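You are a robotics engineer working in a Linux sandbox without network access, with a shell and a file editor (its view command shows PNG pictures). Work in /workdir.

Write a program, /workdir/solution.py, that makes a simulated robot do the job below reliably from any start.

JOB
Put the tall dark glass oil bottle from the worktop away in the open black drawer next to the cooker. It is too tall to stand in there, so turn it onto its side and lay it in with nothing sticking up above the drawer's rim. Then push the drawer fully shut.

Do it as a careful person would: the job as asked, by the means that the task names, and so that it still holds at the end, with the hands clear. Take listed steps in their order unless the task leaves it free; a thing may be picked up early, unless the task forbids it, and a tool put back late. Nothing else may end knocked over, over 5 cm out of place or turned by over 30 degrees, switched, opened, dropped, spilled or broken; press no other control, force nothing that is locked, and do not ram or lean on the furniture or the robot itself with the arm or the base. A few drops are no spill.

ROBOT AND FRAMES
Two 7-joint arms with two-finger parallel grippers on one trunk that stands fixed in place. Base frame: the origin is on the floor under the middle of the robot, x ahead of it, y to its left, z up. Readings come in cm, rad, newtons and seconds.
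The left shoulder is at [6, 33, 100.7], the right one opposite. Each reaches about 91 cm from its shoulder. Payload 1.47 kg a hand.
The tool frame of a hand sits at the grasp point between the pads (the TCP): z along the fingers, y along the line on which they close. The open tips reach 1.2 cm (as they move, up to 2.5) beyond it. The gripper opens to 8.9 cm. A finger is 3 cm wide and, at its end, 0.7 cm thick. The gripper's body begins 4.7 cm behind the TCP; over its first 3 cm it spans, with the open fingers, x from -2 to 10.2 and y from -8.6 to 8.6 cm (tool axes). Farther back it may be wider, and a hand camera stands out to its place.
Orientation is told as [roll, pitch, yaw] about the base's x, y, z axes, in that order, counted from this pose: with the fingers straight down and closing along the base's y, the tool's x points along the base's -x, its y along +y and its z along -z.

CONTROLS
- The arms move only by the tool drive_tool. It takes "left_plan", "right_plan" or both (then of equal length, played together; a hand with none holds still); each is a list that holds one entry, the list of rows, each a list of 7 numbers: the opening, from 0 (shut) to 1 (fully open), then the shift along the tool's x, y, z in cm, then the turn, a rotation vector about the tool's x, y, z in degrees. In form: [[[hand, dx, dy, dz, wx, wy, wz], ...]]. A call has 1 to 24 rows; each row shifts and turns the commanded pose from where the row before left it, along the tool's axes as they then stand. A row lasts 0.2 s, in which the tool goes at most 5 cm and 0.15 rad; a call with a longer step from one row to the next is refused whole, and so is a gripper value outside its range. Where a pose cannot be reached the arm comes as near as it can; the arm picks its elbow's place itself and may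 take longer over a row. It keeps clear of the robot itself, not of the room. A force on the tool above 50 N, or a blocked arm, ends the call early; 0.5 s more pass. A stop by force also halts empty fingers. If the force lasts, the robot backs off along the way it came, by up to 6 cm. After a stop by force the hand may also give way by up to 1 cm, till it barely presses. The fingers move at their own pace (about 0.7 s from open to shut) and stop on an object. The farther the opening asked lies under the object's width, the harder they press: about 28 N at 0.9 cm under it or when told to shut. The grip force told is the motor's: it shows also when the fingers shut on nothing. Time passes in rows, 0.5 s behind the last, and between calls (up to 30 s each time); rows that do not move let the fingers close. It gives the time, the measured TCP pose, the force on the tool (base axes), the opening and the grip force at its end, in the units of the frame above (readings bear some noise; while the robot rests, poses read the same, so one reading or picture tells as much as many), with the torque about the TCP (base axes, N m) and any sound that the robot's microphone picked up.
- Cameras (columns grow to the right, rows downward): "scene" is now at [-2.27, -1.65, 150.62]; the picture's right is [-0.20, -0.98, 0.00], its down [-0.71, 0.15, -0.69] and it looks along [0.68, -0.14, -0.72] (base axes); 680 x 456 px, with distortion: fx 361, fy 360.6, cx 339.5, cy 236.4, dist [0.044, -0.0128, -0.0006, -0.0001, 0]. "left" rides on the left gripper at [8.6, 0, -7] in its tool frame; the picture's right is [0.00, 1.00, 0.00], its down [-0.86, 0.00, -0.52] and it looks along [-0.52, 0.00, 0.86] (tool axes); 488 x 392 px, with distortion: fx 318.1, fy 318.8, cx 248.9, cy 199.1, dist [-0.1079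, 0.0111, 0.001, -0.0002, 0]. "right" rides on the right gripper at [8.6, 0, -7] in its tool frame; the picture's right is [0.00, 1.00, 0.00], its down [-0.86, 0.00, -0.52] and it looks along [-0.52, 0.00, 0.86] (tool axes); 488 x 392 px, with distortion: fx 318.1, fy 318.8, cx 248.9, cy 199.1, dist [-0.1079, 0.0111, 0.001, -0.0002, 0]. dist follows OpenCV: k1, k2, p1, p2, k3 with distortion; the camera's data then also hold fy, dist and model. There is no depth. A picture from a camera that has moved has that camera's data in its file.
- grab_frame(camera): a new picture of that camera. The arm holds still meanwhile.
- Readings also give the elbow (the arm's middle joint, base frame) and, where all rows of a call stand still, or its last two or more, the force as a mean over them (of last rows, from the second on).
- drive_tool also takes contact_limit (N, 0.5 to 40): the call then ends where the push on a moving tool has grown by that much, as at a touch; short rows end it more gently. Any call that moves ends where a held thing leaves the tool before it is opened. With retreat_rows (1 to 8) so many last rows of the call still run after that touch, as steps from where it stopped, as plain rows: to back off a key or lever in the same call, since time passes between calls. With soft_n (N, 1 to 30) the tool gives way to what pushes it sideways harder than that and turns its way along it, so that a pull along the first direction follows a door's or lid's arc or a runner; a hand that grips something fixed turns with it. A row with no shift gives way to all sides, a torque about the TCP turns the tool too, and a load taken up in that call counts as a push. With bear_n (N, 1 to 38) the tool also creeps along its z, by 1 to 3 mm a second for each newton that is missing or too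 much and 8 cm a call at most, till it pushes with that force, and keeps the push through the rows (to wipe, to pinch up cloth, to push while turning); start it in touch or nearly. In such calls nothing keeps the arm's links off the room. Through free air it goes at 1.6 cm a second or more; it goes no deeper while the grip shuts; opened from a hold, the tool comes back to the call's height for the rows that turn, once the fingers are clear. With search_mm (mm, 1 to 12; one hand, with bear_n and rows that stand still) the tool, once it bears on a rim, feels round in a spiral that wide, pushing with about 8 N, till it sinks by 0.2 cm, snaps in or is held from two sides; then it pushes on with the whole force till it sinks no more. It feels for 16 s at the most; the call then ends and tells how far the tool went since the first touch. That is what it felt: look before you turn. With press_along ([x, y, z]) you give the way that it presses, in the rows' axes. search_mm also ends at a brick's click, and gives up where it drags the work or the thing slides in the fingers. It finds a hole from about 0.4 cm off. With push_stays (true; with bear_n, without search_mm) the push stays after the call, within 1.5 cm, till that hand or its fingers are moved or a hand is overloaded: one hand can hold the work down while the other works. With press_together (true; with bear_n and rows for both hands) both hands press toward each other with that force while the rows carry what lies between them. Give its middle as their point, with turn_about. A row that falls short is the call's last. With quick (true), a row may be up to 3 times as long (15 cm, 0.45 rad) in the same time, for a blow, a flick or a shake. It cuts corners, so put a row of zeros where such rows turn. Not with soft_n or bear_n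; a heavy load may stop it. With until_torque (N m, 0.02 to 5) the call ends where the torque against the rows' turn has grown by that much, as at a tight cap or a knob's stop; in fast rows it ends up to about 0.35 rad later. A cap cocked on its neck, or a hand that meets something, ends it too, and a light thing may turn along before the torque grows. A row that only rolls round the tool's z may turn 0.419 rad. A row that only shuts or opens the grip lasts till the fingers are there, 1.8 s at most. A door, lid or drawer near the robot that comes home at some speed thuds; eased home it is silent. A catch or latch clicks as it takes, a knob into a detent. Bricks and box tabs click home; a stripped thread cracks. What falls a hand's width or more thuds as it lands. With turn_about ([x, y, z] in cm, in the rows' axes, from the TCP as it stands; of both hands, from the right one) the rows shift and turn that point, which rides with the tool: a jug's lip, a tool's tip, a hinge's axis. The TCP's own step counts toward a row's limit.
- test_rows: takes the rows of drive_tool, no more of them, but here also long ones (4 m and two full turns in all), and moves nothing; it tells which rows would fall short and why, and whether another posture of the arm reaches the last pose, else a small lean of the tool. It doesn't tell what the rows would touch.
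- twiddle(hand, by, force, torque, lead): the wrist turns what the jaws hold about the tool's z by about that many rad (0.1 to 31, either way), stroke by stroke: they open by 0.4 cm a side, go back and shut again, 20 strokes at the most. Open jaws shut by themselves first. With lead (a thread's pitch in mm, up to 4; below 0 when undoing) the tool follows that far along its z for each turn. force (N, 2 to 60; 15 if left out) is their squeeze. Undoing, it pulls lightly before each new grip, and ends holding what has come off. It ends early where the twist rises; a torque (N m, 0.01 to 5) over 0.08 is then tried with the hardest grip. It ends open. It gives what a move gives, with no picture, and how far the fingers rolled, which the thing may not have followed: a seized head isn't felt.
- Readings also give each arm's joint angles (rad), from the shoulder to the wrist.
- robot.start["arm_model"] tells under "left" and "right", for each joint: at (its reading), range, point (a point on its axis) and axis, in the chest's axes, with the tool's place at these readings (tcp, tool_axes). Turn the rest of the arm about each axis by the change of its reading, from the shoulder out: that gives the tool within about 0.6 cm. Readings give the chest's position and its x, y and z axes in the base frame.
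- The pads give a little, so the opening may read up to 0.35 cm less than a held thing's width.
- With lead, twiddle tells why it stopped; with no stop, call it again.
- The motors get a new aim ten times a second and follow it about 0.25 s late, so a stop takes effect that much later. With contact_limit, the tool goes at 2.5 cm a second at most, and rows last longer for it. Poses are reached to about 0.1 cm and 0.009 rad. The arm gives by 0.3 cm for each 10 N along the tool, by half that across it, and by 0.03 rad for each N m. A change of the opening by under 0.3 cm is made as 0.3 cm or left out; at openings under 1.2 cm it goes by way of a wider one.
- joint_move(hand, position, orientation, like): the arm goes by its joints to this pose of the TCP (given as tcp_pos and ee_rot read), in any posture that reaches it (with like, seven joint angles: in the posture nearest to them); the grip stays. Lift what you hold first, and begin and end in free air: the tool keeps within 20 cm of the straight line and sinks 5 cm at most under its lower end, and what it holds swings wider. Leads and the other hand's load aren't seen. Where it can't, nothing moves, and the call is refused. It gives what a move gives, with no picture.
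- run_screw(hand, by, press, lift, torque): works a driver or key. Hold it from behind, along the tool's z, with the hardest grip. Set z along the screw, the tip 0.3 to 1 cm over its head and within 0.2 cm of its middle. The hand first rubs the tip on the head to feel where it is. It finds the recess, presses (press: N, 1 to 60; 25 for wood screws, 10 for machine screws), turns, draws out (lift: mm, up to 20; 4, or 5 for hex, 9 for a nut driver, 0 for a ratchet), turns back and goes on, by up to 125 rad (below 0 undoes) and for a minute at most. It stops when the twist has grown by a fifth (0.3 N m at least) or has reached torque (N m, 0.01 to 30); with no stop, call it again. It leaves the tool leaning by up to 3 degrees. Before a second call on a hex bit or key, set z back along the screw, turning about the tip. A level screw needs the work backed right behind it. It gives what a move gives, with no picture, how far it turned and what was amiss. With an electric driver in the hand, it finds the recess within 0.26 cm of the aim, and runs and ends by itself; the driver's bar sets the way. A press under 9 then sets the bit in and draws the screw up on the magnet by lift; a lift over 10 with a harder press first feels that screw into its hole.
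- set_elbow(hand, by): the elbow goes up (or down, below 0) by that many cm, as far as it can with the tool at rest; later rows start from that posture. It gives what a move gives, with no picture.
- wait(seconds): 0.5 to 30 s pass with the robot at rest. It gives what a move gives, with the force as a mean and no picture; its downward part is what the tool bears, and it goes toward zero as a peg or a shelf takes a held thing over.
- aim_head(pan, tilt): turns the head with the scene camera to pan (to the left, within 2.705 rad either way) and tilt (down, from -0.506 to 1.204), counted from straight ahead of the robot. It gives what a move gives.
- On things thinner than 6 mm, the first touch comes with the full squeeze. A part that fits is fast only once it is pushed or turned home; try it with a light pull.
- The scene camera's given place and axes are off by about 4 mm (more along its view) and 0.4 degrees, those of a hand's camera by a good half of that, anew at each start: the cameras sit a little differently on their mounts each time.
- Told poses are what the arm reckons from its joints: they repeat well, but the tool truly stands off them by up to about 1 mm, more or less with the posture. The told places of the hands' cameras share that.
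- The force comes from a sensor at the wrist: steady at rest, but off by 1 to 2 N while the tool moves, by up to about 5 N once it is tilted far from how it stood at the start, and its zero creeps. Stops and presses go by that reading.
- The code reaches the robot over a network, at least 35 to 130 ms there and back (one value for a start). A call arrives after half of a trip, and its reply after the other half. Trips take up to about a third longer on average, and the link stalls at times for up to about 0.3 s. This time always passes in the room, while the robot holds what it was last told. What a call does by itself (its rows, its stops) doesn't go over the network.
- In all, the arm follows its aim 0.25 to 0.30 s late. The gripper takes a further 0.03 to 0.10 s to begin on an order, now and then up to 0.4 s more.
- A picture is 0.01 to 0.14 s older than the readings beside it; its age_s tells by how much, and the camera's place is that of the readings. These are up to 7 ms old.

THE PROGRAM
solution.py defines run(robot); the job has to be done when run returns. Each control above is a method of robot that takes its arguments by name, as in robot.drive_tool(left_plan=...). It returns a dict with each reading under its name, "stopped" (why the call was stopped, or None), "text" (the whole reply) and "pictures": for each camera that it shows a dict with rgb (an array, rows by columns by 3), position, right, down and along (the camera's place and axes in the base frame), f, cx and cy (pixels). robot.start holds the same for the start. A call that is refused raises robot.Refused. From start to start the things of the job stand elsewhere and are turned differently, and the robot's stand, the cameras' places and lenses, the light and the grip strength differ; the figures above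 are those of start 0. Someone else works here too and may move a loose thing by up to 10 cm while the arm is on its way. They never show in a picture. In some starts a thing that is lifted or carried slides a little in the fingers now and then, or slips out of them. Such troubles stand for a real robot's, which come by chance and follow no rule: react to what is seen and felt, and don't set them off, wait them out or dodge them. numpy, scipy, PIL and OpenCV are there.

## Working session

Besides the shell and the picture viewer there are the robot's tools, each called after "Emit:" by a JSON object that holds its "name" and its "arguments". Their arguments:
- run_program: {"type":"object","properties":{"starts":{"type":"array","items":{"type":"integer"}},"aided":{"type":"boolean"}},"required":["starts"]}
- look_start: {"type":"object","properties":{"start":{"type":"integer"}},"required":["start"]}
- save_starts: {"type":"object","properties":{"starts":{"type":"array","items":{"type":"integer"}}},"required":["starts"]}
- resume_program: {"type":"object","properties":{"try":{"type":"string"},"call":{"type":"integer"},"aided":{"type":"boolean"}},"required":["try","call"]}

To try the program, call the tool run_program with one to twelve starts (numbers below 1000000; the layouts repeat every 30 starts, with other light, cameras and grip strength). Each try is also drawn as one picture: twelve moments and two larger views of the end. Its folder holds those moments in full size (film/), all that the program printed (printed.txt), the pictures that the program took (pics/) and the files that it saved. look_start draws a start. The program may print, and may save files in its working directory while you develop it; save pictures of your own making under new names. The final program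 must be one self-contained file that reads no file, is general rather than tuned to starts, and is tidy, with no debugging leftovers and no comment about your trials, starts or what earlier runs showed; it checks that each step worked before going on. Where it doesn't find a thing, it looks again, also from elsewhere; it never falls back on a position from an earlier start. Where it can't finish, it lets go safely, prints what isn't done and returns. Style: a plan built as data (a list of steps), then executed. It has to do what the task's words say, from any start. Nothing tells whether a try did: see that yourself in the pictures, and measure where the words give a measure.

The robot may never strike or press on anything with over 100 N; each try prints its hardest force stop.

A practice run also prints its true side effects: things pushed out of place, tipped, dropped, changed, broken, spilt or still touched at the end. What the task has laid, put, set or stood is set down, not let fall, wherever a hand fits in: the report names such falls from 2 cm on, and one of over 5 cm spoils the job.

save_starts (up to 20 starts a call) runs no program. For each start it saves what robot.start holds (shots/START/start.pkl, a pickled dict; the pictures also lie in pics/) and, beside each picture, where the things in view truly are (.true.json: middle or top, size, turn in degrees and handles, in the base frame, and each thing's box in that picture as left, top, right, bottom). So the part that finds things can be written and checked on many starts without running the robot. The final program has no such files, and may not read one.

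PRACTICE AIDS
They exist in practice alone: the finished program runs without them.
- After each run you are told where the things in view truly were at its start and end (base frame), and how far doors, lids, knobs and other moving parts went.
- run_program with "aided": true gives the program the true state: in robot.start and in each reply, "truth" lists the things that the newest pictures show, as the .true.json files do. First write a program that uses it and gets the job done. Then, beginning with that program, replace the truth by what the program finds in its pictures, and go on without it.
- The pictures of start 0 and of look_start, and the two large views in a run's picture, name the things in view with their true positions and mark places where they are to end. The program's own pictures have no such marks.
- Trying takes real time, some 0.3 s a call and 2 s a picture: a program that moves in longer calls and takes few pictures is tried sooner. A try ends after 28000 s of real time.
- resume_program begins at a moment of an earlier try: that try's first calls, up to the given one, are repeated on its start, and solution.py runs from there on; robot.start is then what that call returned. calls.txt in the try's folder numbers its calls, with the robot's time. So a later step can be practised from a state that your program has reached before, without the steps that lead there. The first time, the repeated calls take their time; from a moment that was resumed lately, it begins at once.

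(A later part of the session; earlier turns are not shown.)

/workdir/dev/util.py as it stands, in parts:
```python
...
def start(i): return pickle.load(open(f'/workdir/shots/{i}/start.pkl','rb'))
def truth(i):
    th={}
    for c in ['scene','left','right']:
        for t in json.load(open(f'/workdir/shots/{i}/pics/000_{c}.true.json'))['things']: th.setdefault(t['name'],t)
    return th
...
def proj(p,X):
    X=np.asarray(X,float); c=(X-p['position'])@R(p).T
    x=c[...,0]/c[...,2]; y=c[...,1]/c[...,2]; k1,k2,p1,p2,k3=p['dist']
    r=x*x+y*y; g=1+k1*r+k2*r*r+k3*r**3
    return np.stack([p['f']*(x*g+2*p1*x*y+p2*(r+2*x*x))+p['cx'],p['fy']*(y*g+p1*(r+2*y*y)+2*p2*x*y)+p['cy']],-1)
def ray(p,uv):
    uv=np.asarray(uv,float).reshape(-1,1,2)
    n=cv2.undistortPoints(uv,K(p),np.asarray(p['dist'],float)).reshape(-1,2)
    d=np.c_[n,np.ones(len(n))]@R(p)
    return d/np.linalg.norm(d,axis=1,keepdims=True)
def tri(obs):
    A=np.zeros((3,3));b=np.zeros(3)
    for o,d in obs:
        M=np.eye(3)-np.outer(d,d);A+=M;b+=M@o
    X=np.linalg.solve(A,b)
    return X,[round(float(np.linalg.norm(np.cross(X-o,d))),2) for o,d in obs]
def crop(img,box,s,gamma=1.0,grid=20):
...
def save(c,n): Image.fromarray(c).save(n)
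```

View /tmp/a.png

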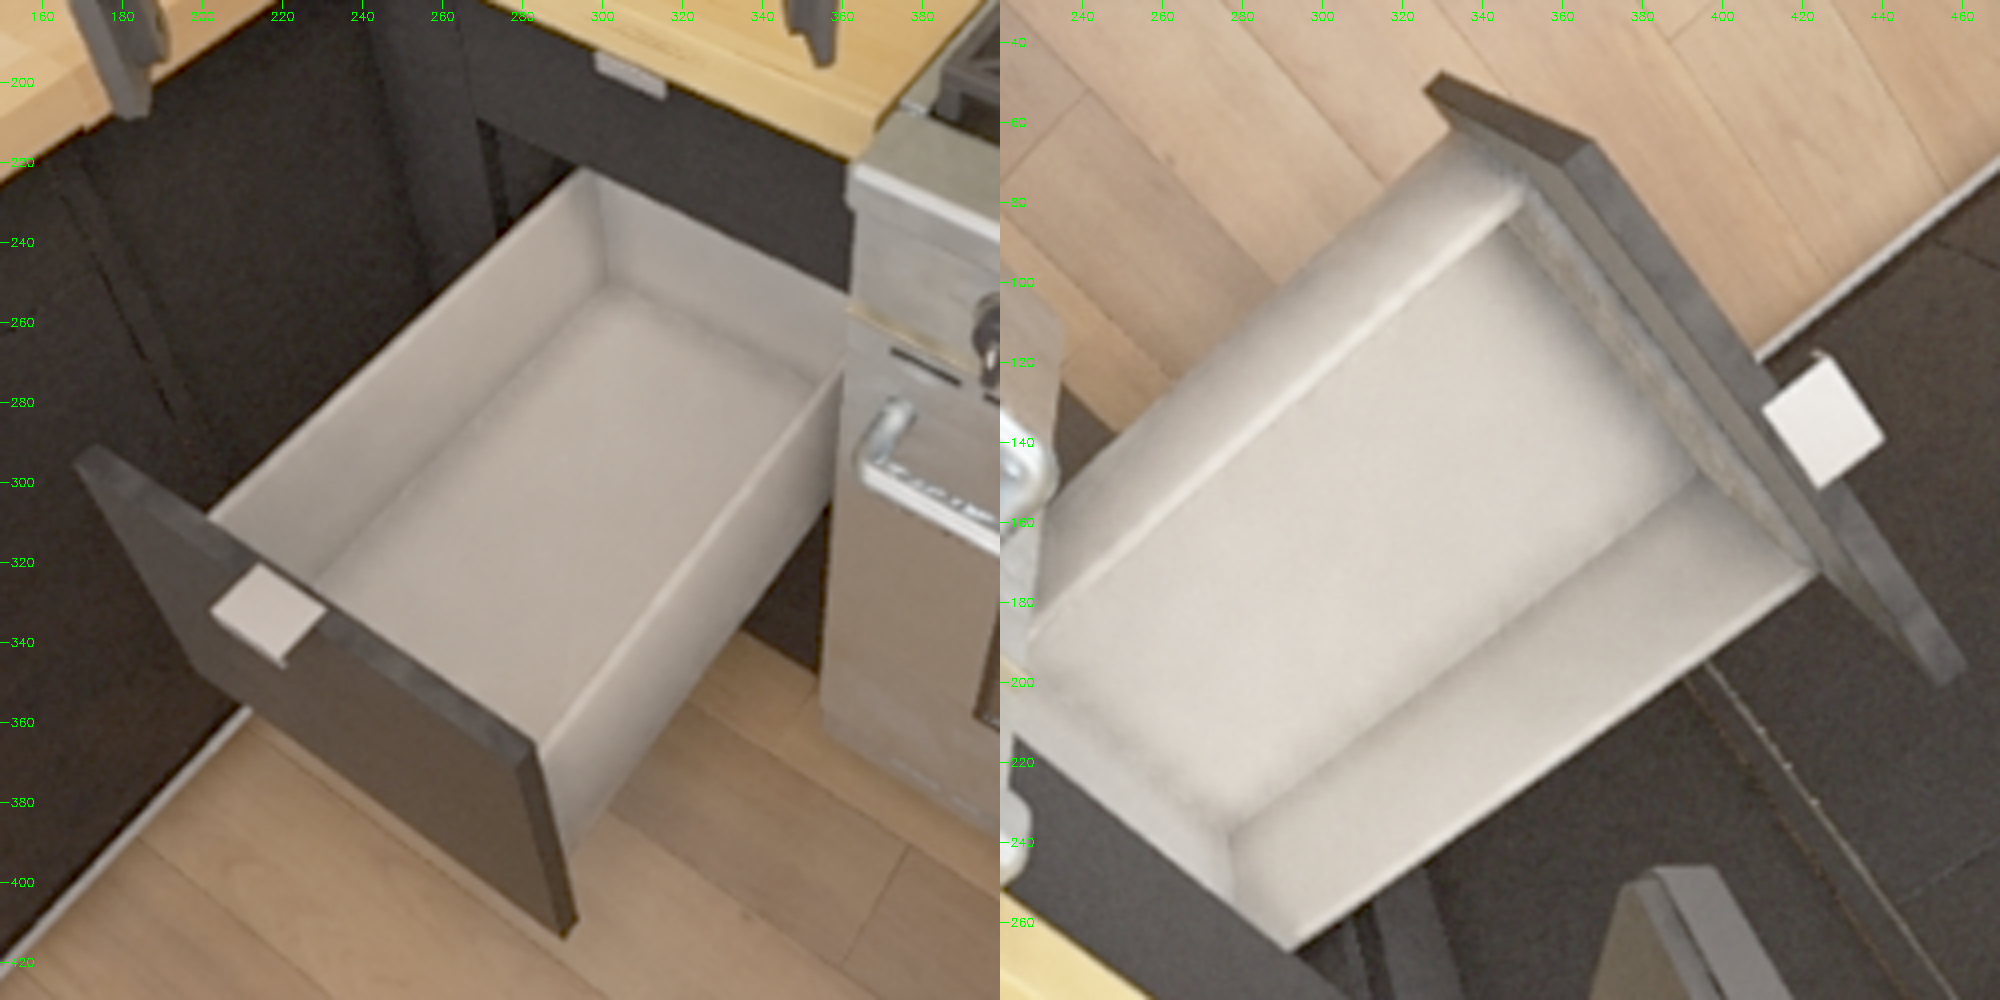

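View /tmp/b.png

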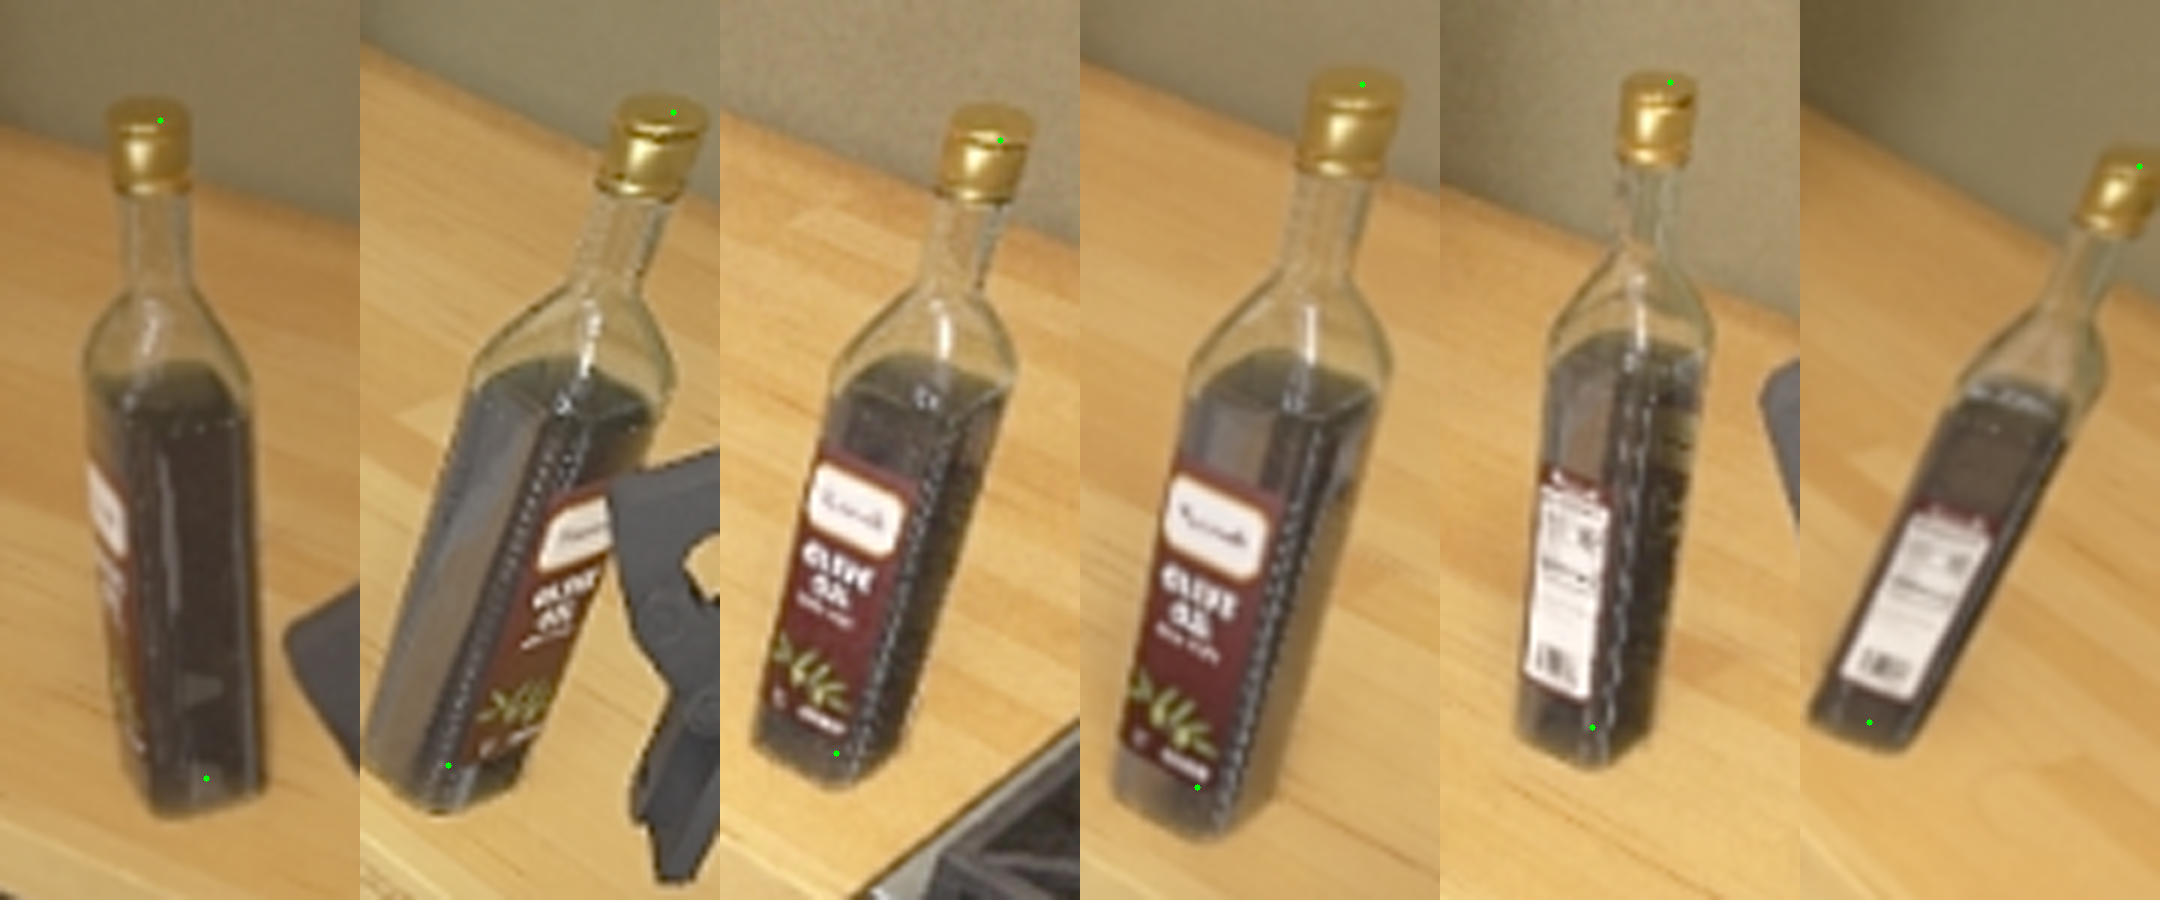

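```bash
cd /workdir/dev; python3 -c "
from util import *
s=start(0);P=s['pictures']
a=crop(P['left']['rgb'],(90,50,340,300),4,.5)
b=crop(P['scene']['rgb'],(340,180,680,430),4,.6)
save(np.hstack([a,b]),'/tmp/a.png')
def S(x,y): return (150+x/4-.5,180+y/4-.5)
def Rr(x,y): return (220+(x-1000)/4-.5,30+y/4-.5)
pts={'front top right outer':(S(517,765),Rr(1592,140)),'front top right inner':(S(535,742),Rr(1570,162)),'front top left outer':(S(74,465),Rr(1968,665)),'front top left inner':(S(93,445),Rr(1947,688)),
'front bot right outer':(S(565,940),Rr(1442,70)),
'box back left top outer':(S(585,167),Rr(1292,952)),'box back left bottom inner':(S(608,285),Rr(1232,835)),
'tab inner right':(S(327,610),Rr(1762,410)),'tab inner left':(S(262,562),Rr(1818,490)),'tab outer left':(S(210,612),Rr(1887,440)),'tab outer right':(S(282,660),Rr(1828,355)),
'box front right top':(S(540,750),Rr(1522,180))}
h=np.array([46.1,19.2,0]);U=np.array([1,-1,0])/2**.5;V=np.array([1,1,0])/2**.5
for k,(u,v) in pts.items():
    X,e=tri([(P['scene']['position'],ray(P['scene'],u)[0]),(P['right']['position'],ray(P['right'],v)[0])])
    print(k,X.round(1),e,'uvz',round((X-h)@U,1),round((X-h)@V,1),round(X[2],1))
"
```

```text
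front top right outer [34.7  4.5 69. ] [0.45, 0.45] uvz 2.3 -18.5 69.0
front top right inner [35.5  3.3 69.7] [0.4, 0.4] uvz 3.7 -18.7 69.7
front top left outer [62. 32. 68.] [0.45, 0.45] uvz 2.2 20.3 68.0
front top left inner [63.2 30.9 68.4] [0.37, 0.37] uvz 3.8 20.3 68.4
front bot right outer [34.5  4.4 40. ] [0.6, 0.6] uvz 2.3 -18.7 40.0
box back left top outer [84.1 -5.2 67.5] [0.7, 0.7] uvz 44.2 9.6 67.5
box back left bottom inner [96.3 -6.5 39.4] [0.4, 0.4] uvz 53.7 17.3 39.4
tab inner right [47.  15.2 68.8] [0.4, 0.4] uvz 3.4 -2.2 68.8
tab inner left [51.1 19.2 69. ] [0.43, 0.43] uvz 3.5 3.5 69.0
tab outer left [48.4 22.3 68.8] [0.4, 0.4] uvz -0.6 3.8 68.8
tab outer right [44.  17.8 69. ] [0.4, 0.4] uvz -0.5 -2.4 69.0
box front right top [37.4  3.2 64.1] [0.66, 0.66] uvz 5.1 -17.4 64.1
```

View /tmp/a.png

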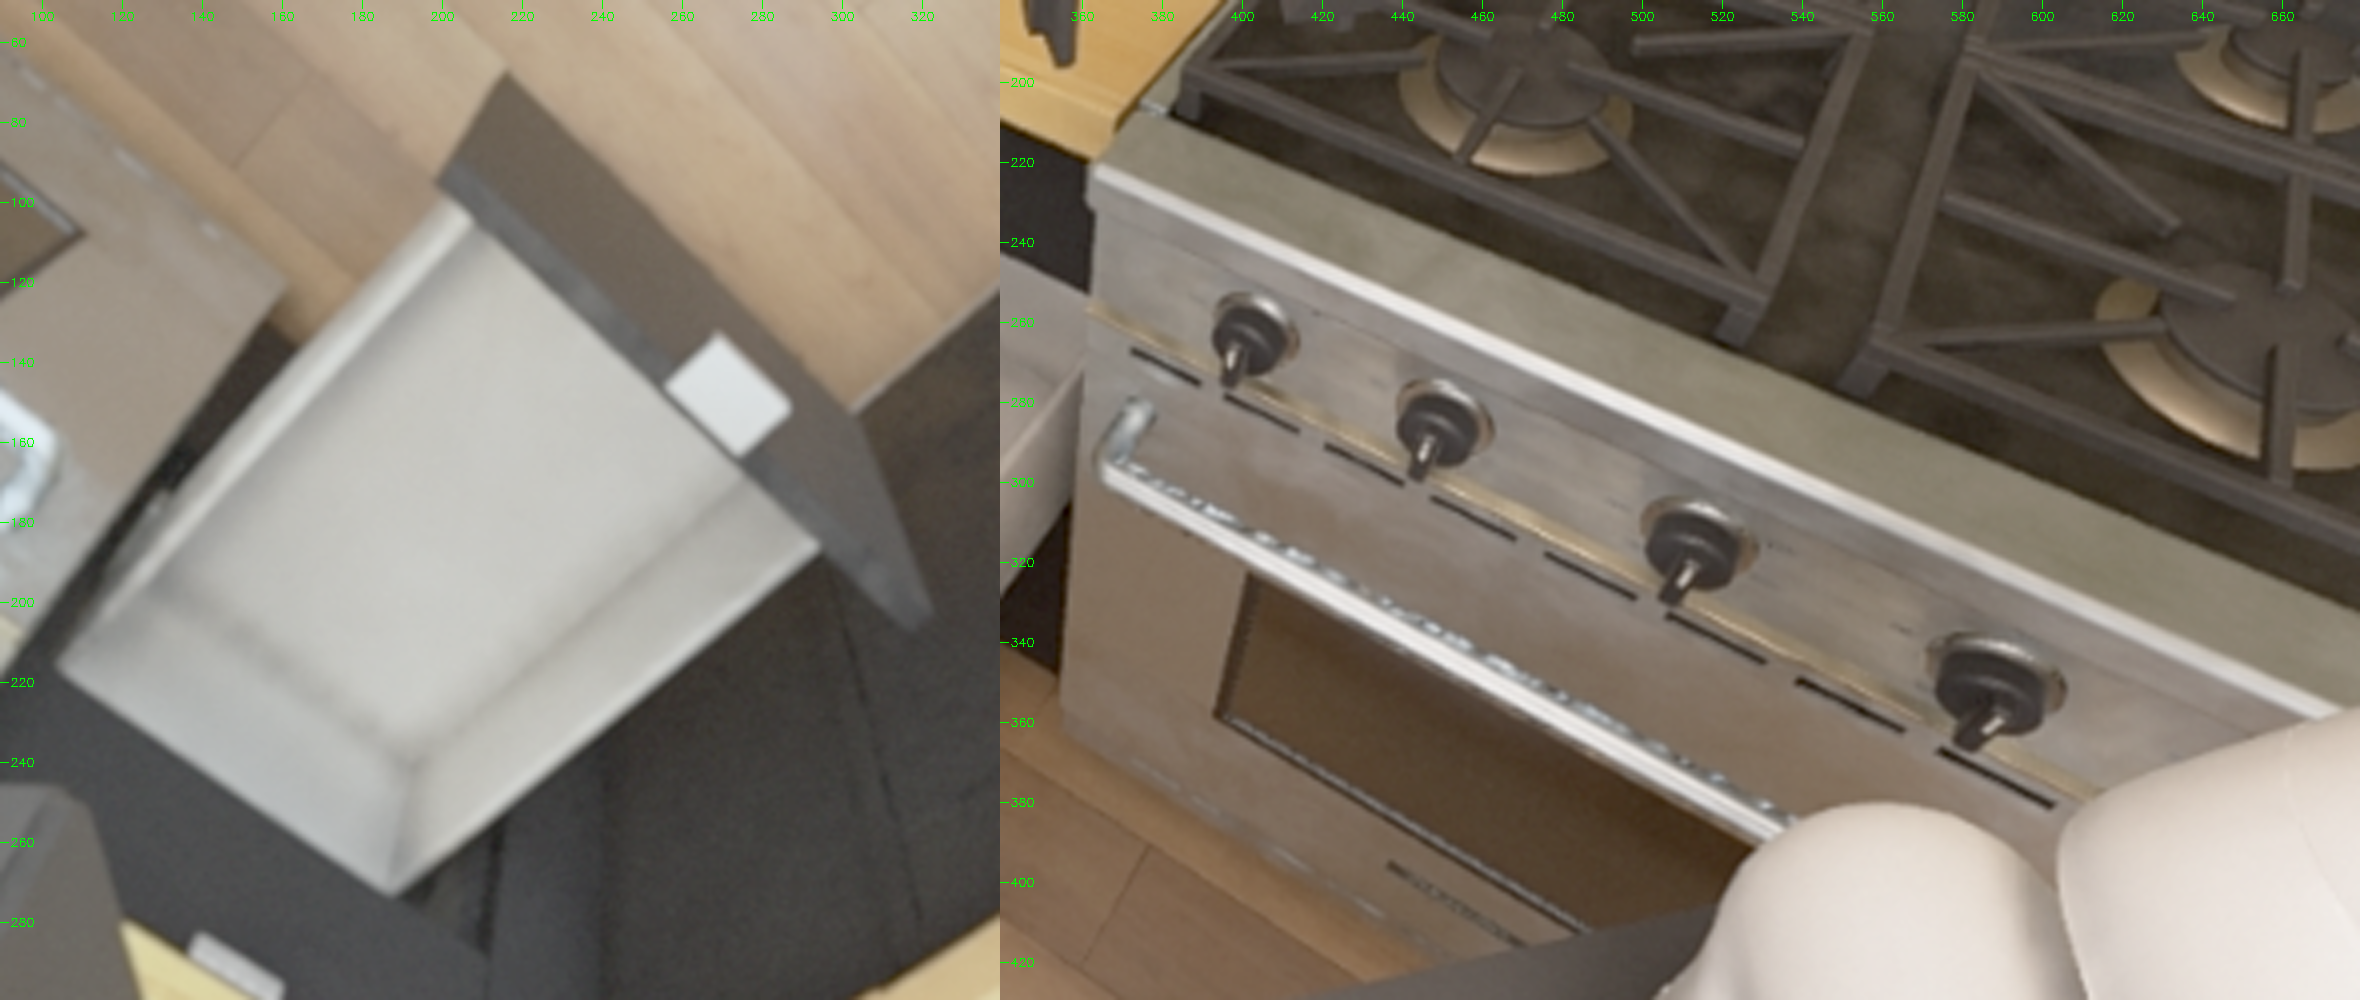

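```bash
cd /workdir/dev; cat > ortho.py <<'EOF'
from util import *
import sys
U=np.array([1,-1,0])/2**.5;V=np.array([1,1,0])/2**.5;Z=np.array([0,0,1.])
S=[(start(i),truth(i)) for i in range(30)]
def avg(fn,a,b,cams=('scene','left','right'),res=.125):
    A,B=np.meshgrid(np.arange(a[0],a[1],res),np.arange(b[1],b[0],-res))
    P=fn(A,B);ims=[]
    for s,t in S:
        h=np.array(t['left cabinet middle drawer']['handles'][0])*[1,1,0]
        X=h+P[0][...,None]*U+P[1][...,None]*V+P[2][...,None]*Z
        for c in cams:
            p=s['pictures'][c];q=proj(p,X).astype(np.float32)
            im=cv2.remap(p['rgb'],q[...,0],q[...,1],cv2.INTER_LINEAR).astype(np.float16)
            H,W=p['rgb'].shape[:2]
            im[(q[...,0]<0)|(q[...,0]>W-1)|(q[...,1]<0)|(q[...,1]>H-1)]=np.nan
            ims.append(im)
    m=np.nan_to_num(np.nanmean(np.array(ims),0,dtype=np.float32))
    m=(255*(m/255)**.55).astype(np.uint8)
    for x in range(int(np.ceil(a[0]/5)*5),int(a[1]),5):
        X=int((x-a[0])/res);cv2.line(m,(X,0),(X,8),(0,255,0));cv2.putText(m,str(x),(X-8,20),0,.4,(0,255,0))
    for y in range(int(np.ceil(b[0]/5)*5),int(b[1]),5):
        Y=int((b[1]-y)/res);cv2.line(m,(0,Y),(8,Y),(0,255,0));cv2.putText(m,str(y),(10,Y+4),0,.4,(0,255,0))
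    return m
if __name__=='__main__':
    ims=[]
    for z in [41,58,62,69.4,73,91.4]:
        m=avg(lambda A,B:(A,B,0*A+z),(-6,60),(-34,30));cv2.putText(m,f'z={z}',(50,50),0,.7,(255,0,0),2);ims.append(m)
    save(np.vstack([np.hstack(ims[:3]),np.hstack(ims[3:])]),'/tmp/a.png')
EOF
python3 ortho.py 2>/dev/null
```

```text
(no output)
```

View /tmp/a.png

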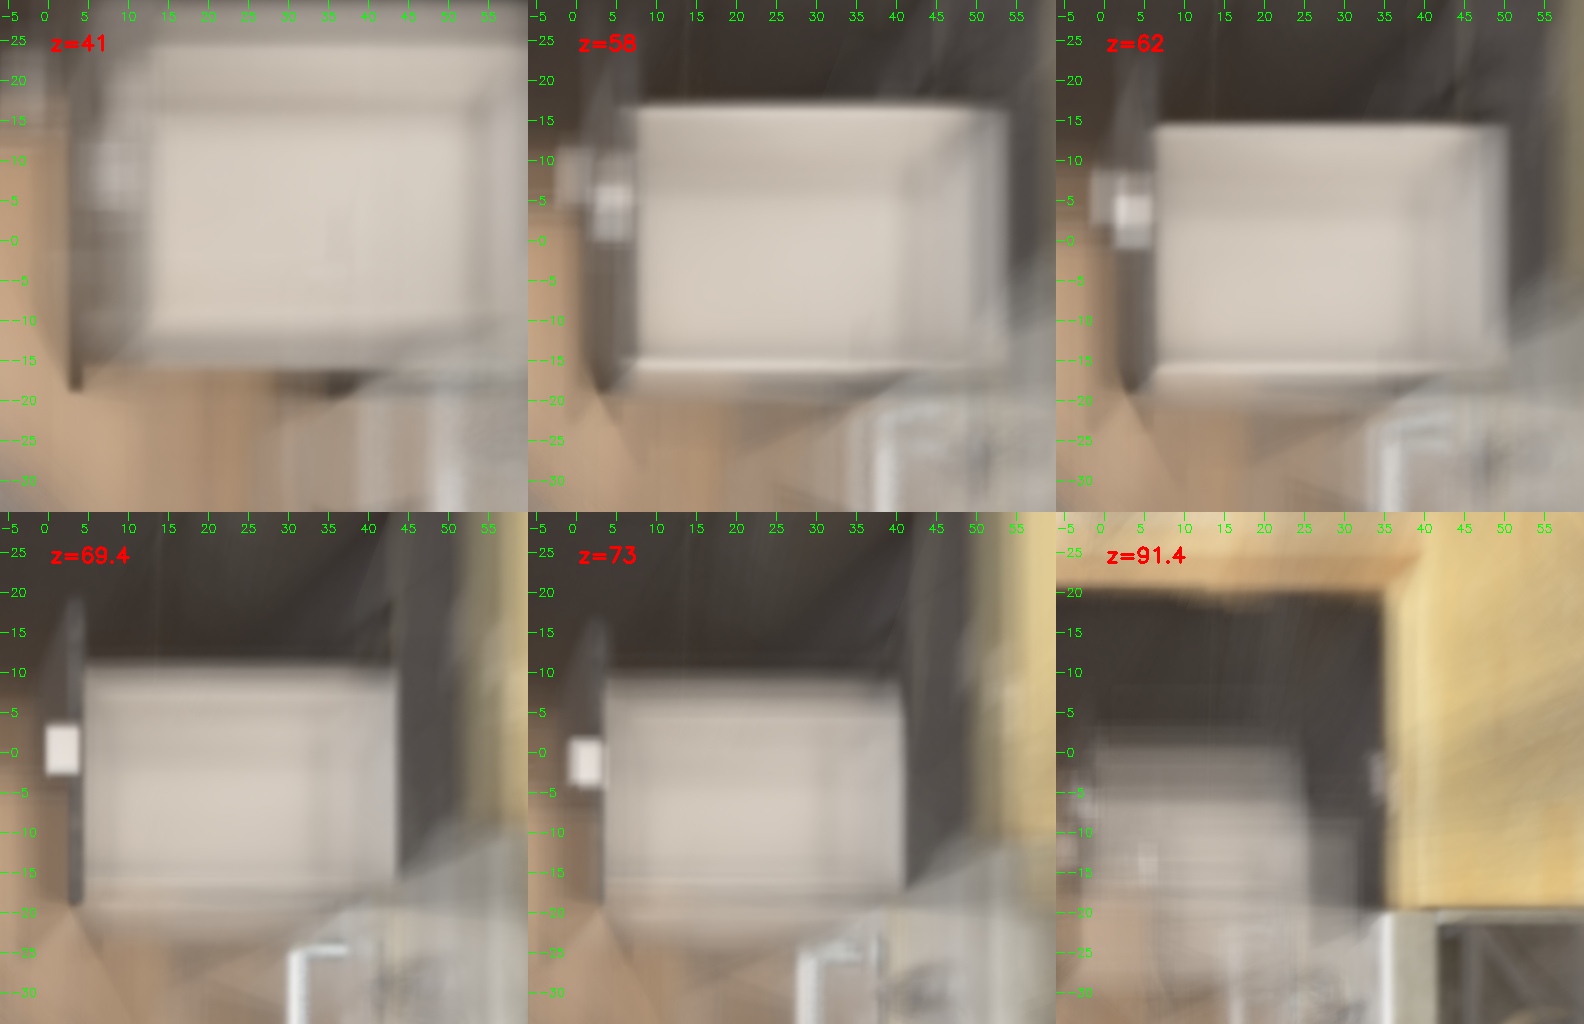

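```bash
cd /workdir/dev; cat > kin.py <<'EOF'
import numpy as np
from scipy.spatial.transform import Rotation as Rot
from scipy.optimize import least_squares
R0=np.diag([-1.,1,-1])
def unit(v): v=np.asarray(v,float); return v/np.linalg.norm(v)
def axrot(a,t):
    x,y,z=a;Kk=np.array([[0,-z,y],[z,0,-x],[-y,x,0]]);return np.eye(3)+np.sin(t)*Kk+(1-np.cos(t))*Kk@Kk
class Arm:
    def __init__(s,start,hand):
        m=start['arm_model'][hand];C=np.array(start['chest axes']).T;o=np.array(start['chest position'])
        s.at=np.array(m['at']);s.lo,s.hi=np.array(m['range']).T
        s.pt=np.array(m['point'])@C.T+o;s.ax=np.array([unit(a) for a in m['axis']])@C.T
        s.tcp=C@m['tcp']+o;s.R=Rot.from_matrix(C@np.array(m['tool_axes']).T).as_matrix()
    def fk(s,q):
        R=np.eye(3);t=np.zeros(3);P=[];A=[]
        for i in range(7):
            P.append(R@s.pt[i]+t);A.append(R@s.ax[i])
            Q=axrot(s.ax[i],q[i]-s.at[i]);t=R@(s.pt[i]-Q@s.pt[i])+t;R=R@Q
        return R@s.tcp+t,R@s.R,np.array(P),np.array(A)
    def ik(s,p,R,q0,w=.3):
        def f(q):
            pp,RR,_,_=s.fk(q)
            return np.r_[pp-p,30*Rot.from_matrix(RR@R.T).as_rotvec(),w*q[2]]
        r=least_squares(f,np.clip(q0,s.lo+.06,s.hi-.06),bounds=(s.lo+.05,s.hi-.05),max_nfev=80)
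        return r.x,np.linalg.norm(r.fun[:6])
def side(az,tilt):
    z=np.array([np.cos(az)*np.cos(tilt),np.sin(az)*np.cos(tilt),-np.sin(tilt)]);y=np.array([np.sin(az),-np.cos(az),0])
    return np.c_[np.cross(y,z),y,z]
EOF
python3 -c "
from kin import *;from util import *
np.set_printoptions(precision=2,suppress=True,linewidth=160)
s=start(0);a=Arm(s,'right')
p,R,P,A=a.fk(np.zeros(7));print(p,R,P,A,sep='\n')
l=Arm(s,'left');p,R,P,A=l.fk(np.zeros(7));print(p,R,P,A,sep='\n')
for q4 in np.arange(2.3,3.1,.1):
    p,R,P,A=a.fk([0,0,0,q4,0,0,0]);print(round(q4,2),np.linalg.norm(P[4]-P[0]).round(2),end='; ')
print()
for i in [0,4,9,2,7,22]:
    t=truth(i)['olive oil bottle'];c=np.array(t['centre']);c[2]=103.5
    d=c-a.pt[0];rad=np.arctan2(d[1],d[0]);print(i,np.linalg.norm(d).round(1))
    for dv in [-45,-30,-15,0,15,30,45]:
        q,e=a.ik(c,side(rad+np.radians(dv),np.radians(15)),np.array([rad,.6,0,1.8,0,-.2,0]))
        P=a.fk(q)[2]
        print('   ',dv,q,round(e,2),'elbow',P[3],'W',P[4])
"
```

```text
[ -4.1  -32.99 188.92]
[[-1.  0. -0.]
 [-0. -1.  0.]
 [-0.  0.  1.]]
[[  6.01 -32.99 100.7 ]
 [  6.01 -32.99 100.7 ]
 [  6.01 -32.99 130.  ]
 [ 11.25 -32.99 130.  ]
 [  3.5  -32.99 164.25]
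 [  3.5  -32.99 164.25]
 [ -4.1  -32.99 173.94]]
[[ 0.  0.  1.]
 [-0.  1.  0.]
 [-0. -0.  1.]
 [-0.  1. -0.]
 [-0.  0.  1.]
 [-0.  1. -0.]
 [-0.  0.  1.]]
[ -4.11  33.01 188.92]
[[-1.  0.  0.]
 [-0. -1. -0.]
 [ 0. -0.  1.]]
[[  5.99  33.01 100.7 ]
 [  5.99  33.01 100.7 ]
 [  5.99  33.01 130.  ]
 [ 11.24  33.01 130.  ]
 [  3.49  33.01 164.25]
 [  3.49  33.01 164.25]
 [ -4.11  33.01 173.94]]
[[ 0.  0. -1.]
 [-0.  1.  0.]
 [ 0.  0. -1.]
 [-0.  1.  0.]
 [-0. -0. -1.]
 [-0.  1. -0.]
 [-0.  0. -1.]]
2.3 37.98; 2.4 35.34; 2.5 32.61; 2.6 29.81; 2.7 26.94; 2.8 24.03; 2.9 21.07; 3.0 18.1; 3.1 15.13; 
0 80.0
    -45 [ 0.47  0.8  -0.    1.15 -1.52  0.93  1.85] 0.0 elbow [ 28.03 -21.86 117.34] W [ 59.01  -6.22 111.91]
    -30 [ 0.39  0.68 -0.02  1.33 -1.74  0.6   1.97] 0.02 elbow [ 26.8  -24.64 120.29] W [ 58.82 -12.34 112.75]
    -15 [ 0.49  0.84 -0.    1.28  1.1  -0.52 -0.91] 0.0 elbow [ 28.32 -21.15 116.44] W [ 57.78  -5.53 105.41]
    0 [ 0.28  0.72 -0.    1.57  0.   -0.46 -0.  ] 0.0 elbow [ 28.37 -26.65 119.28] W [ 58.08 -18.23 102.55]
    15 [ 0.06  0.84  0.    1.28 -1.1  -0.52  0.91] 0.0 elbow [ 31.21 -31.35 116.44] W [ 64.48 -29.19 105.4 ]
    30 [ 0.14  0.68  0.06  1.33  1.72  0.58 -1.97] 0.04 elbow [ 28.16 -29.57 120.28] W [ 61.81 -22.87 112.79]
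    45 [ 0.08  0.8   0.    1.15  1.52  0.93 -1.85] 0.0 elbow [ 30.59 -30.9  117.34] W [ 65.17 -27.97 111.92]
4 67.0
    -45 [ 0.53  0.82 -0.    1.26  1.62 -1.1  -1.12] 0.0 elbow [ 27.66 -20.34 116.73] W [ 56.72  -3.36 106.71]
    -30 [ 0.49  0.58 -0.    1.73  1.27 -0.89 -0.82] 0.0 elbow [ 24.1 -23.4 122.3] W [ 51.04  -9.12 104.86]
    -15 [ 0.36  0.42 -0.    2.05  0.72 -0.75 -0.44] 0.0 elbow [ 21.7  -27.04 125.28] W [ 47.28 -17.35 103.25]
    0 [ 0.14  0.36 -0.    2.17  0.   -0.7  -0.  ] 0.0 elbow [ 21.1  -30.87 126.26] W [ 46.75 -27.27 102.55]
    15 [-0.08  0.42  0.    2.05 -0.72 -0.75  0.44] 0.0 elbow [ 22.73 -34.39 125.28] W [ 49.98 -36.67 103.24]
    30 [-0.21  0.58  0.    1.73 -1.27 -0.89  0.82] 0.0 elbow [ 26.04 -37.23 122.3 ] W [ 55.86 -43.56 104.86]
    45 [-0.25  0.82  0.    1.26 -1.62 -1.1   1.12] 0.0 elbow [ 30.3  -39.2  116.74] W [ 62.9  -47.53 106.71]
9 73.1
    -45 [ 0.36  0.55 -0.19  1.54 -1.53  0.88  2.02] 0.03 elbow [ 24.74 -26.97 123.03] W [ 57.96 -21.37 113.08]
    -30 [ 1.08  1.14 -1.29  1.77  0.74 -0.08  0.43] 0.01 elbow [ 23.18 -11.27 111.62] W [ 55.29 -22.72 103.21]
    -15 [ 0.21  0.59 -0.    1.75  0.81 -0.65 -0.57] 0.0 elbow [ 26.25 -28.59 122.07] W [ 55.5  -22.24 103.7 ]
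    0 [ 0.    0.52 -0.    1.91  0.   -0.6  -0.  ] 0.0 elbow [ 25.12 -32.91 123.51] W [ 53.3  -32.8  102.55]
    15 [-0.21  0.59  0.    1.75 -0.81 -0.65  0.57] 0.0 elbow [ 26.28 -37.22 122.08] W [ 55.58 -43.34 103.7 ]
    30 [-1.08  1.14  1.29  1.77 -0.74 -0.08 -0.43] 0.01 elbow [ 23.35 -54.57 111.63] W [ 55.37 -42.87 103.21]
    45 [-0.7   0.64  0.68  1.55  1.29  0.69 -1.99] 0.03 elbow [ 23.98 -43.71 121.86] W [ 57.93 -44.16 112.86]
2 84.9
    -45 [ 0.54  1.12 -0.    0.64 -1.38  0.94  1.61] 0.0 elbow [ 30.59 -18.32 108.83] W [ 60.74  -0.35 110.18]
    -30 [ 0.44  0.89 -0.    1.   -1.59  0.59  1.77] 0.0 elbow [ 29.6  -21.77 114.96] W [ 61.14  -6.77 111.33]
    -15 [ 0.86  1.09 -0.77  1.17  0.68 -0.15  0.06] 0.01 elbow [ 26.76 -14.32 111.02] W [ 59.86  -6.2  102.56]
    0 [ 0.36  0.9  -0.    1.25  0.   -0.32 -0.  ] 0.0 elbow [ 30.52 -23.83 114.87] W [ 61.33 -12.32 102.55]
    15 [-0.15  1.09  0.77  1.17 -0.68 -0.15 -0.06] 0.01 elbow [ 33.92 -33.48 111.03] W [ 64.24 -17.92 102.56]
    30 [ 0.27  0.89  0.    1.    1.59  0.59 -1.77] 0.0 elbow [ 31.17 -25.99 114.97] W [ 64.83 -16.64 111.33]
    45 [ 0.18  1.12  0.    0.64  1.38  0.94 -1.61] 0.0 elbow [ 34.19 -27.94 108.84] W [ 68.73 -21.76 110.18]
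7 88.9
    -45 [ 0.56  1.39 -1.13  0.4  -0.1   0.75  1.3 ] 2.69 elbow [ 33.33 -21.59 103.72] W [ 65.57  -8.12 107.31]
    -30 [ 0.32  1.31 -0.    0.35 -1.23  0.63  1.34] 0.0 elbow [ 34.18 -23.75 103.29] W [ 67.22 -12.91 108.23]
    -15 [ 0.21  1.11 -0.    0.69 -1.39  0.24  1.45] 0.0 elbow [ 33.94 -26.99 109.03] W [ 68.28 -19.62 108.97]
    0 [ 0.23  1.11 -0.    0.87  0.   -0.15 -0.  ] 0.0 elbow [ 33.84 -26.52 109.02] W [ 67.46 -18.71 102.55]
    15 [ 0.24  1.11  0.    0.69  1.39  0.24 -1.45] 0.0 elbow [ 33.73 -26.07 109.03] W [ 67.8  -17.57 108.97]
    30 [ 0.14  1.31  0.    0.35  1.23  0.63 -1.34] 0.0 elbow [ 35.37 -28.88 103.29] W [ 69.8  -24.06 108.23]
    45 [-0.1   1.39  1.14  0.4   0.09  0.75 -1.3 ] 2.69 elbow [ 35.56 -31.19 103.72] W [ 70.43 -29.1  107.31]
22 89.5
    -45 [ 0.48  1.4  -1.15  0.4  -0.08  0.74  1.3 ] 3.14 elbow [ 34.09 -23.6  103.67] W [ 67.23 -12.51 107.19]
    -30 [ 0.37  1.34 -0.75  0.39 -0.41  0.5   1.21] 0.34 elbow [ 34.74 -25.76 103.54] W [ 68.53 -16.94 107.23]
    -15 [ 0.14  1.16 -0.    0.61 -1.3   0.25  1.36] 0.0 elbow [ 34.66 -28.82 107.58] W [ 69.41 -23.77 108.32]
    0 [ 0.16  1.15 -0.    0.79 -0.01 -0.11  0.01] 0.0 elbow [ 34.54 -28.45 107.84] W [ 68.83 -23.   102.55]
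    15 [ 0.17  1.16  0.    0.61  1.3   0.25 -1.36] 0.0 elbow [ 34.53 -28.03 107.58] W [ 69.13 -22.01 108.32]
    30 [-0.05  1.34  0.75  0.39  0.41  0.5  -1.21] 0.34 elbow [ 35.56 -30.91 103.54] W [ 70.42 -28.77 107.24]
    45 [-0.17  1.4   1.15  0.4   0.08  0.74 -1.3 ] 3.14 elbow [ 35.62 -33.17 103.67] W [ 70.56 -33.4  107.19]
```

```bash
cd /workdir; cat > dev/lib.py <<'EOF'
import numpy as np, cv2, pickle
from scipy.spatial.transform import Rotation as Rot
from scipy.optimize import least_squares
np.set_printoptions(precision=2,suppress=True,linewidth=200)
R0=np.diag([-1.,1,-1]);UP=np.array([0,0,1.])
rad=np.radians
def unit(v): v=np.asarray(v,float); return v/np.linalg.norm(v)
def axrot(a,t):
    x,y,z=a;Kk=np.array([[0,-z,y],[z,0,-x],[-y,x,0]]);return np.eye(3)+np.sin(t)*Kk+(1-np.cos(t))*Kk@Kk
class Arm:
    def __init__(s,start,hand):
        m=start['arm_model'][hand];C=np.array(start['chest axes']).T;o=np.array(start['chest position'])
        s.at=np.array(m['at']);s.lo,s.hi=np.array(m['range']).T
        s.pt=np.array(m['point'])@C.T+o;s.ax=np.array([unit(a) for a in m['axis']])@C.T
        s.tcp=C@m['tcp']+o;s.R=Rot.from_matrix(C@np.array(m['tool_axes']).T).as_matrix()
    def fk(s,q):
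        R=np.eye(3);t=np.zeros(3);P=[];A=[]
        for i in range(7):
            P.append(R@s.pt[i]+t);A.append(R@s.ax[i])
            Q=axrot(s.ax[i],q[i]-s.at[i]);t=R@(s.pt[i]-Q@s.pt[i])+t;R=R@Q
        return R@s.tcp+t,R@s.R,np.array(P),np.array(A)
    def ik(s,p,R,q0,w=.3):
        def f(q):
            pp,RR,_,_=s.fk(q)
            return np.r_[pp-p,30*Rot.from_matrix(RR@R.T).as_rotvec(),w*q[2]]
        r=least_squares(f,np.clip(q0,s.lo+.06,s.hi-.06),bounds=(s.lo+.05,s.hi-.05),max_nfev=80)
        return r.x,np.linalg.norm(r.fun[:6])
def side(az,tilt):
    z=np.array([np.cos(az)*np.cos(tilt),np.sin(az)*np.cos(tilt),-np.sin(tilt)]);y=np.array([np.sin(az),-np.cos(az),0])
    return np.c_[np.cross(y,z),y,z]
class Bot:
    def __init__(s,robot):
        s.r=robot;s.last=robot.start;s.arm={h:Arm(robot.start,h) for h in('left','right')};s.grip={'left':1.,'right':1.};s.n=0
    def pose(s,h='right'):
        return np.array(s.last[h+'_tcp_pos']),Rot.from_euler('xyz',s.last[h+'_ee_rot']).as_matrix()@R0
    def q(s,h='right'): return np.array(s.last[h+'_joint angles'])
    def call(s,name,tag='',**k):
        r=getattr(s.r,name)(**k);s.n+=1
        if 'right_tcp_pos' in r:
            s.last=r;h='right'
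            print(f"[{s.n}] {name} {tag} t={r['time_s']} p={r[h+'_tcp_pos']} rot={r[h+'_ee_rot']} q={s.q()} el={r[h+'_elbow']} F={r[h+'_force']} T={r[h+'_torque']} w={r[h+'_gripper_width']} ff={r[h+'_finger_force']} stop={r['stopped']} pics={list(r.get('pictures') or [])}")
        else: print(f'[{s.n}]',name,tag,r['text'][:600])
        return r
    def rows(s,h,poses,grip=None):
        p,R=s.pose(h);out=[]
        for pp,RR in poses:
            out.append([s.grip[h],*(R.T@(pp-p)),*np.degrees(Rot.from_matrix(R.T@RR).as_rotvec())]);p,R=pp,RR
        return [[float(x) for x in r] for r in out]
    def go(s,p1,R1=None,h='right',step=3.,turn=.12,tag='',**k):
        for _ in range(6):
            p,R=s.pose(h);R1=R if R1 is None else R1
            w=Rot.from_matrix(R.T@R1).as_rotvec()
            n=max(1,int(np.ceil(max(np.linalg.norm(p1-p)/step,np.linalg.norm(w)/turn))))
            poses=[(p+(p1-p)*t,R@Rot.from_rotvec(w*t).as_matrix()) for t in np.arange(1,n+1)/n][:24]
            r=s.call('drive_tool',tag,**{h+'_plan':[s.rows(h,poses)]},**k)
            if r['stopped'] or n<=24: break
        p,R=s.pose(h);print('      err',p1-p,np.degrees(Rot.from_matrix(R1@R.T).as_rotvec()))
        return r
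    def jm(s,h,p,R,q0,tag=''):
        q,e=s.arm[h].ik(p,R,np.array(q0,float));print('   ik',q,round(e,2))
        return s.call('joint_move',tag,hand=h,position=[float(x) for x in p],orientation=[float(x) for x in Rot.from_matrix(R@R0).as_euler('xyz')],like=[float(x) for x in q])
    def setgrip(s,g,h='right',n=1):
        s.grip[h]=g
        return s.call('drive_tool','grip',**{h+'_plan':[[[g,0,0,0,0,0,0]]*n]})
    def pic(s,c): return s.call('grab_frame',c,camera=c)['pictures'][c]
EOF
cat > dev/exp1.py <<'EOF'
def run(robot):
    b=Bot(robot)
    th={t['name']:t for t in robot.start['truth']} if isinstance(robot.start['truth'],list) else {t['name']:t for t in robot.start['truth']['things']}
    bt=th['olive oil bottle'];dr=th['left cabinet middle drawer']
    H=np.array(dr['handles'][0])*[1,1,0];U=-unit(dr['axis']);V=np.cross(UP,U)
    D=lambda u,v,z:H+u*U+v*V+z*UP
    b.go(np.array([28,32,128.]),R0@np.eye(3),h='left',step=4)
    print(b.last['text'])
    b.go(np.array([30,-52,128.]),step=4)
    r=b.call('aim_head',pan=-0.05,tilt=0.72);print(r['text'])
    b.pic('scene')
    c=np.array(bt['centre']);c[2]=91.4+12.5
    S=b.arm['right'].pt[0];r0=np.arctan2(c[1]-S[1],c[0]-S[0])
    az=r0+(rad(bt['yaw'])-r0+np.pi/4)%(np.pi/2)-np.pi/4;al=rad(15)
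    print('radial',np.degrees(r0),'az',np.degrees(az))
    Rv=side(r0,rad(15));pv=c-22*Rv[:,2]+3*UP
    b.jm('right',pv,Rv,[r0,.3,0,2.2,0,-.7,0],'view')
    b.pic('right');b.pic('scene')
    Rg=side(az,al)
    b.go(c-12*Rg[:,2],Rg);b.pic('right')
    b.go(c-6*Rg[:,2],Rg);b.pic('right')
    b.go(c+.3*Rg[:,2],Rg,step=1.5);b.pic('right');b.pic('scene')
    b.call('wait',seconds=.5)
    r=b.setgrip(0);print(r['text']);b.pic('right')
    b.go(c+5*UP,step=1.5,tag='lift');r=b.call('wait',seconds=.5);b.pic('right');b.pic('scene')
    p1=D(18,-4,112);a1=np.arctan2(p1[1]-S[1],p1[0]-S[0])
    b.go(p1,side(a1,al),tag='back');b.call('wait',seconds=.5)
    b.go(D(20,-4,95),side(a1,al+np.pi/2-rad(15)),tag='pitch');b.call('wait',seconds=.5);b.pic('right');b.pic('scene')
    Rl=axrot(V,-al)@np.c_[-U,V,-UP]
    print(Rl, Rl[:,2]@U)
    b.go(D(23,-4,85),Rl,tag='roll');b.call('wait',seconds=.5);b.pic('right');b.pic('scene')
    b.go(D(24.5,-4,62),Rl,tag='down');b.pic('scene')
    b.go(D(24.5,-4,48),Rl,tag='down');b.call('wait',seconds=.5);b.pic('scene');b.pic('left')
    r=b.go(D(24.5,-4,42),Rl,step=.4,tag='touch',contact_limit=5);print(r['text']);b.call('wait',seconds=.5);b.pic('scene');b.pic('right')
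    r=b.setgrip((b.last['right_gripper_width']+1.6)/8.87);b.pic('right')
    p,R=b.pose()
    b.go(p-6*R[:,2],step=1.5);b.pic('right')
    b.go(D(22,-4,82));b.pic('right');b.pic('scene')
EOF
cat dev/lib.py dev/exp1.py > solution.py
```

```text
(no output)
```

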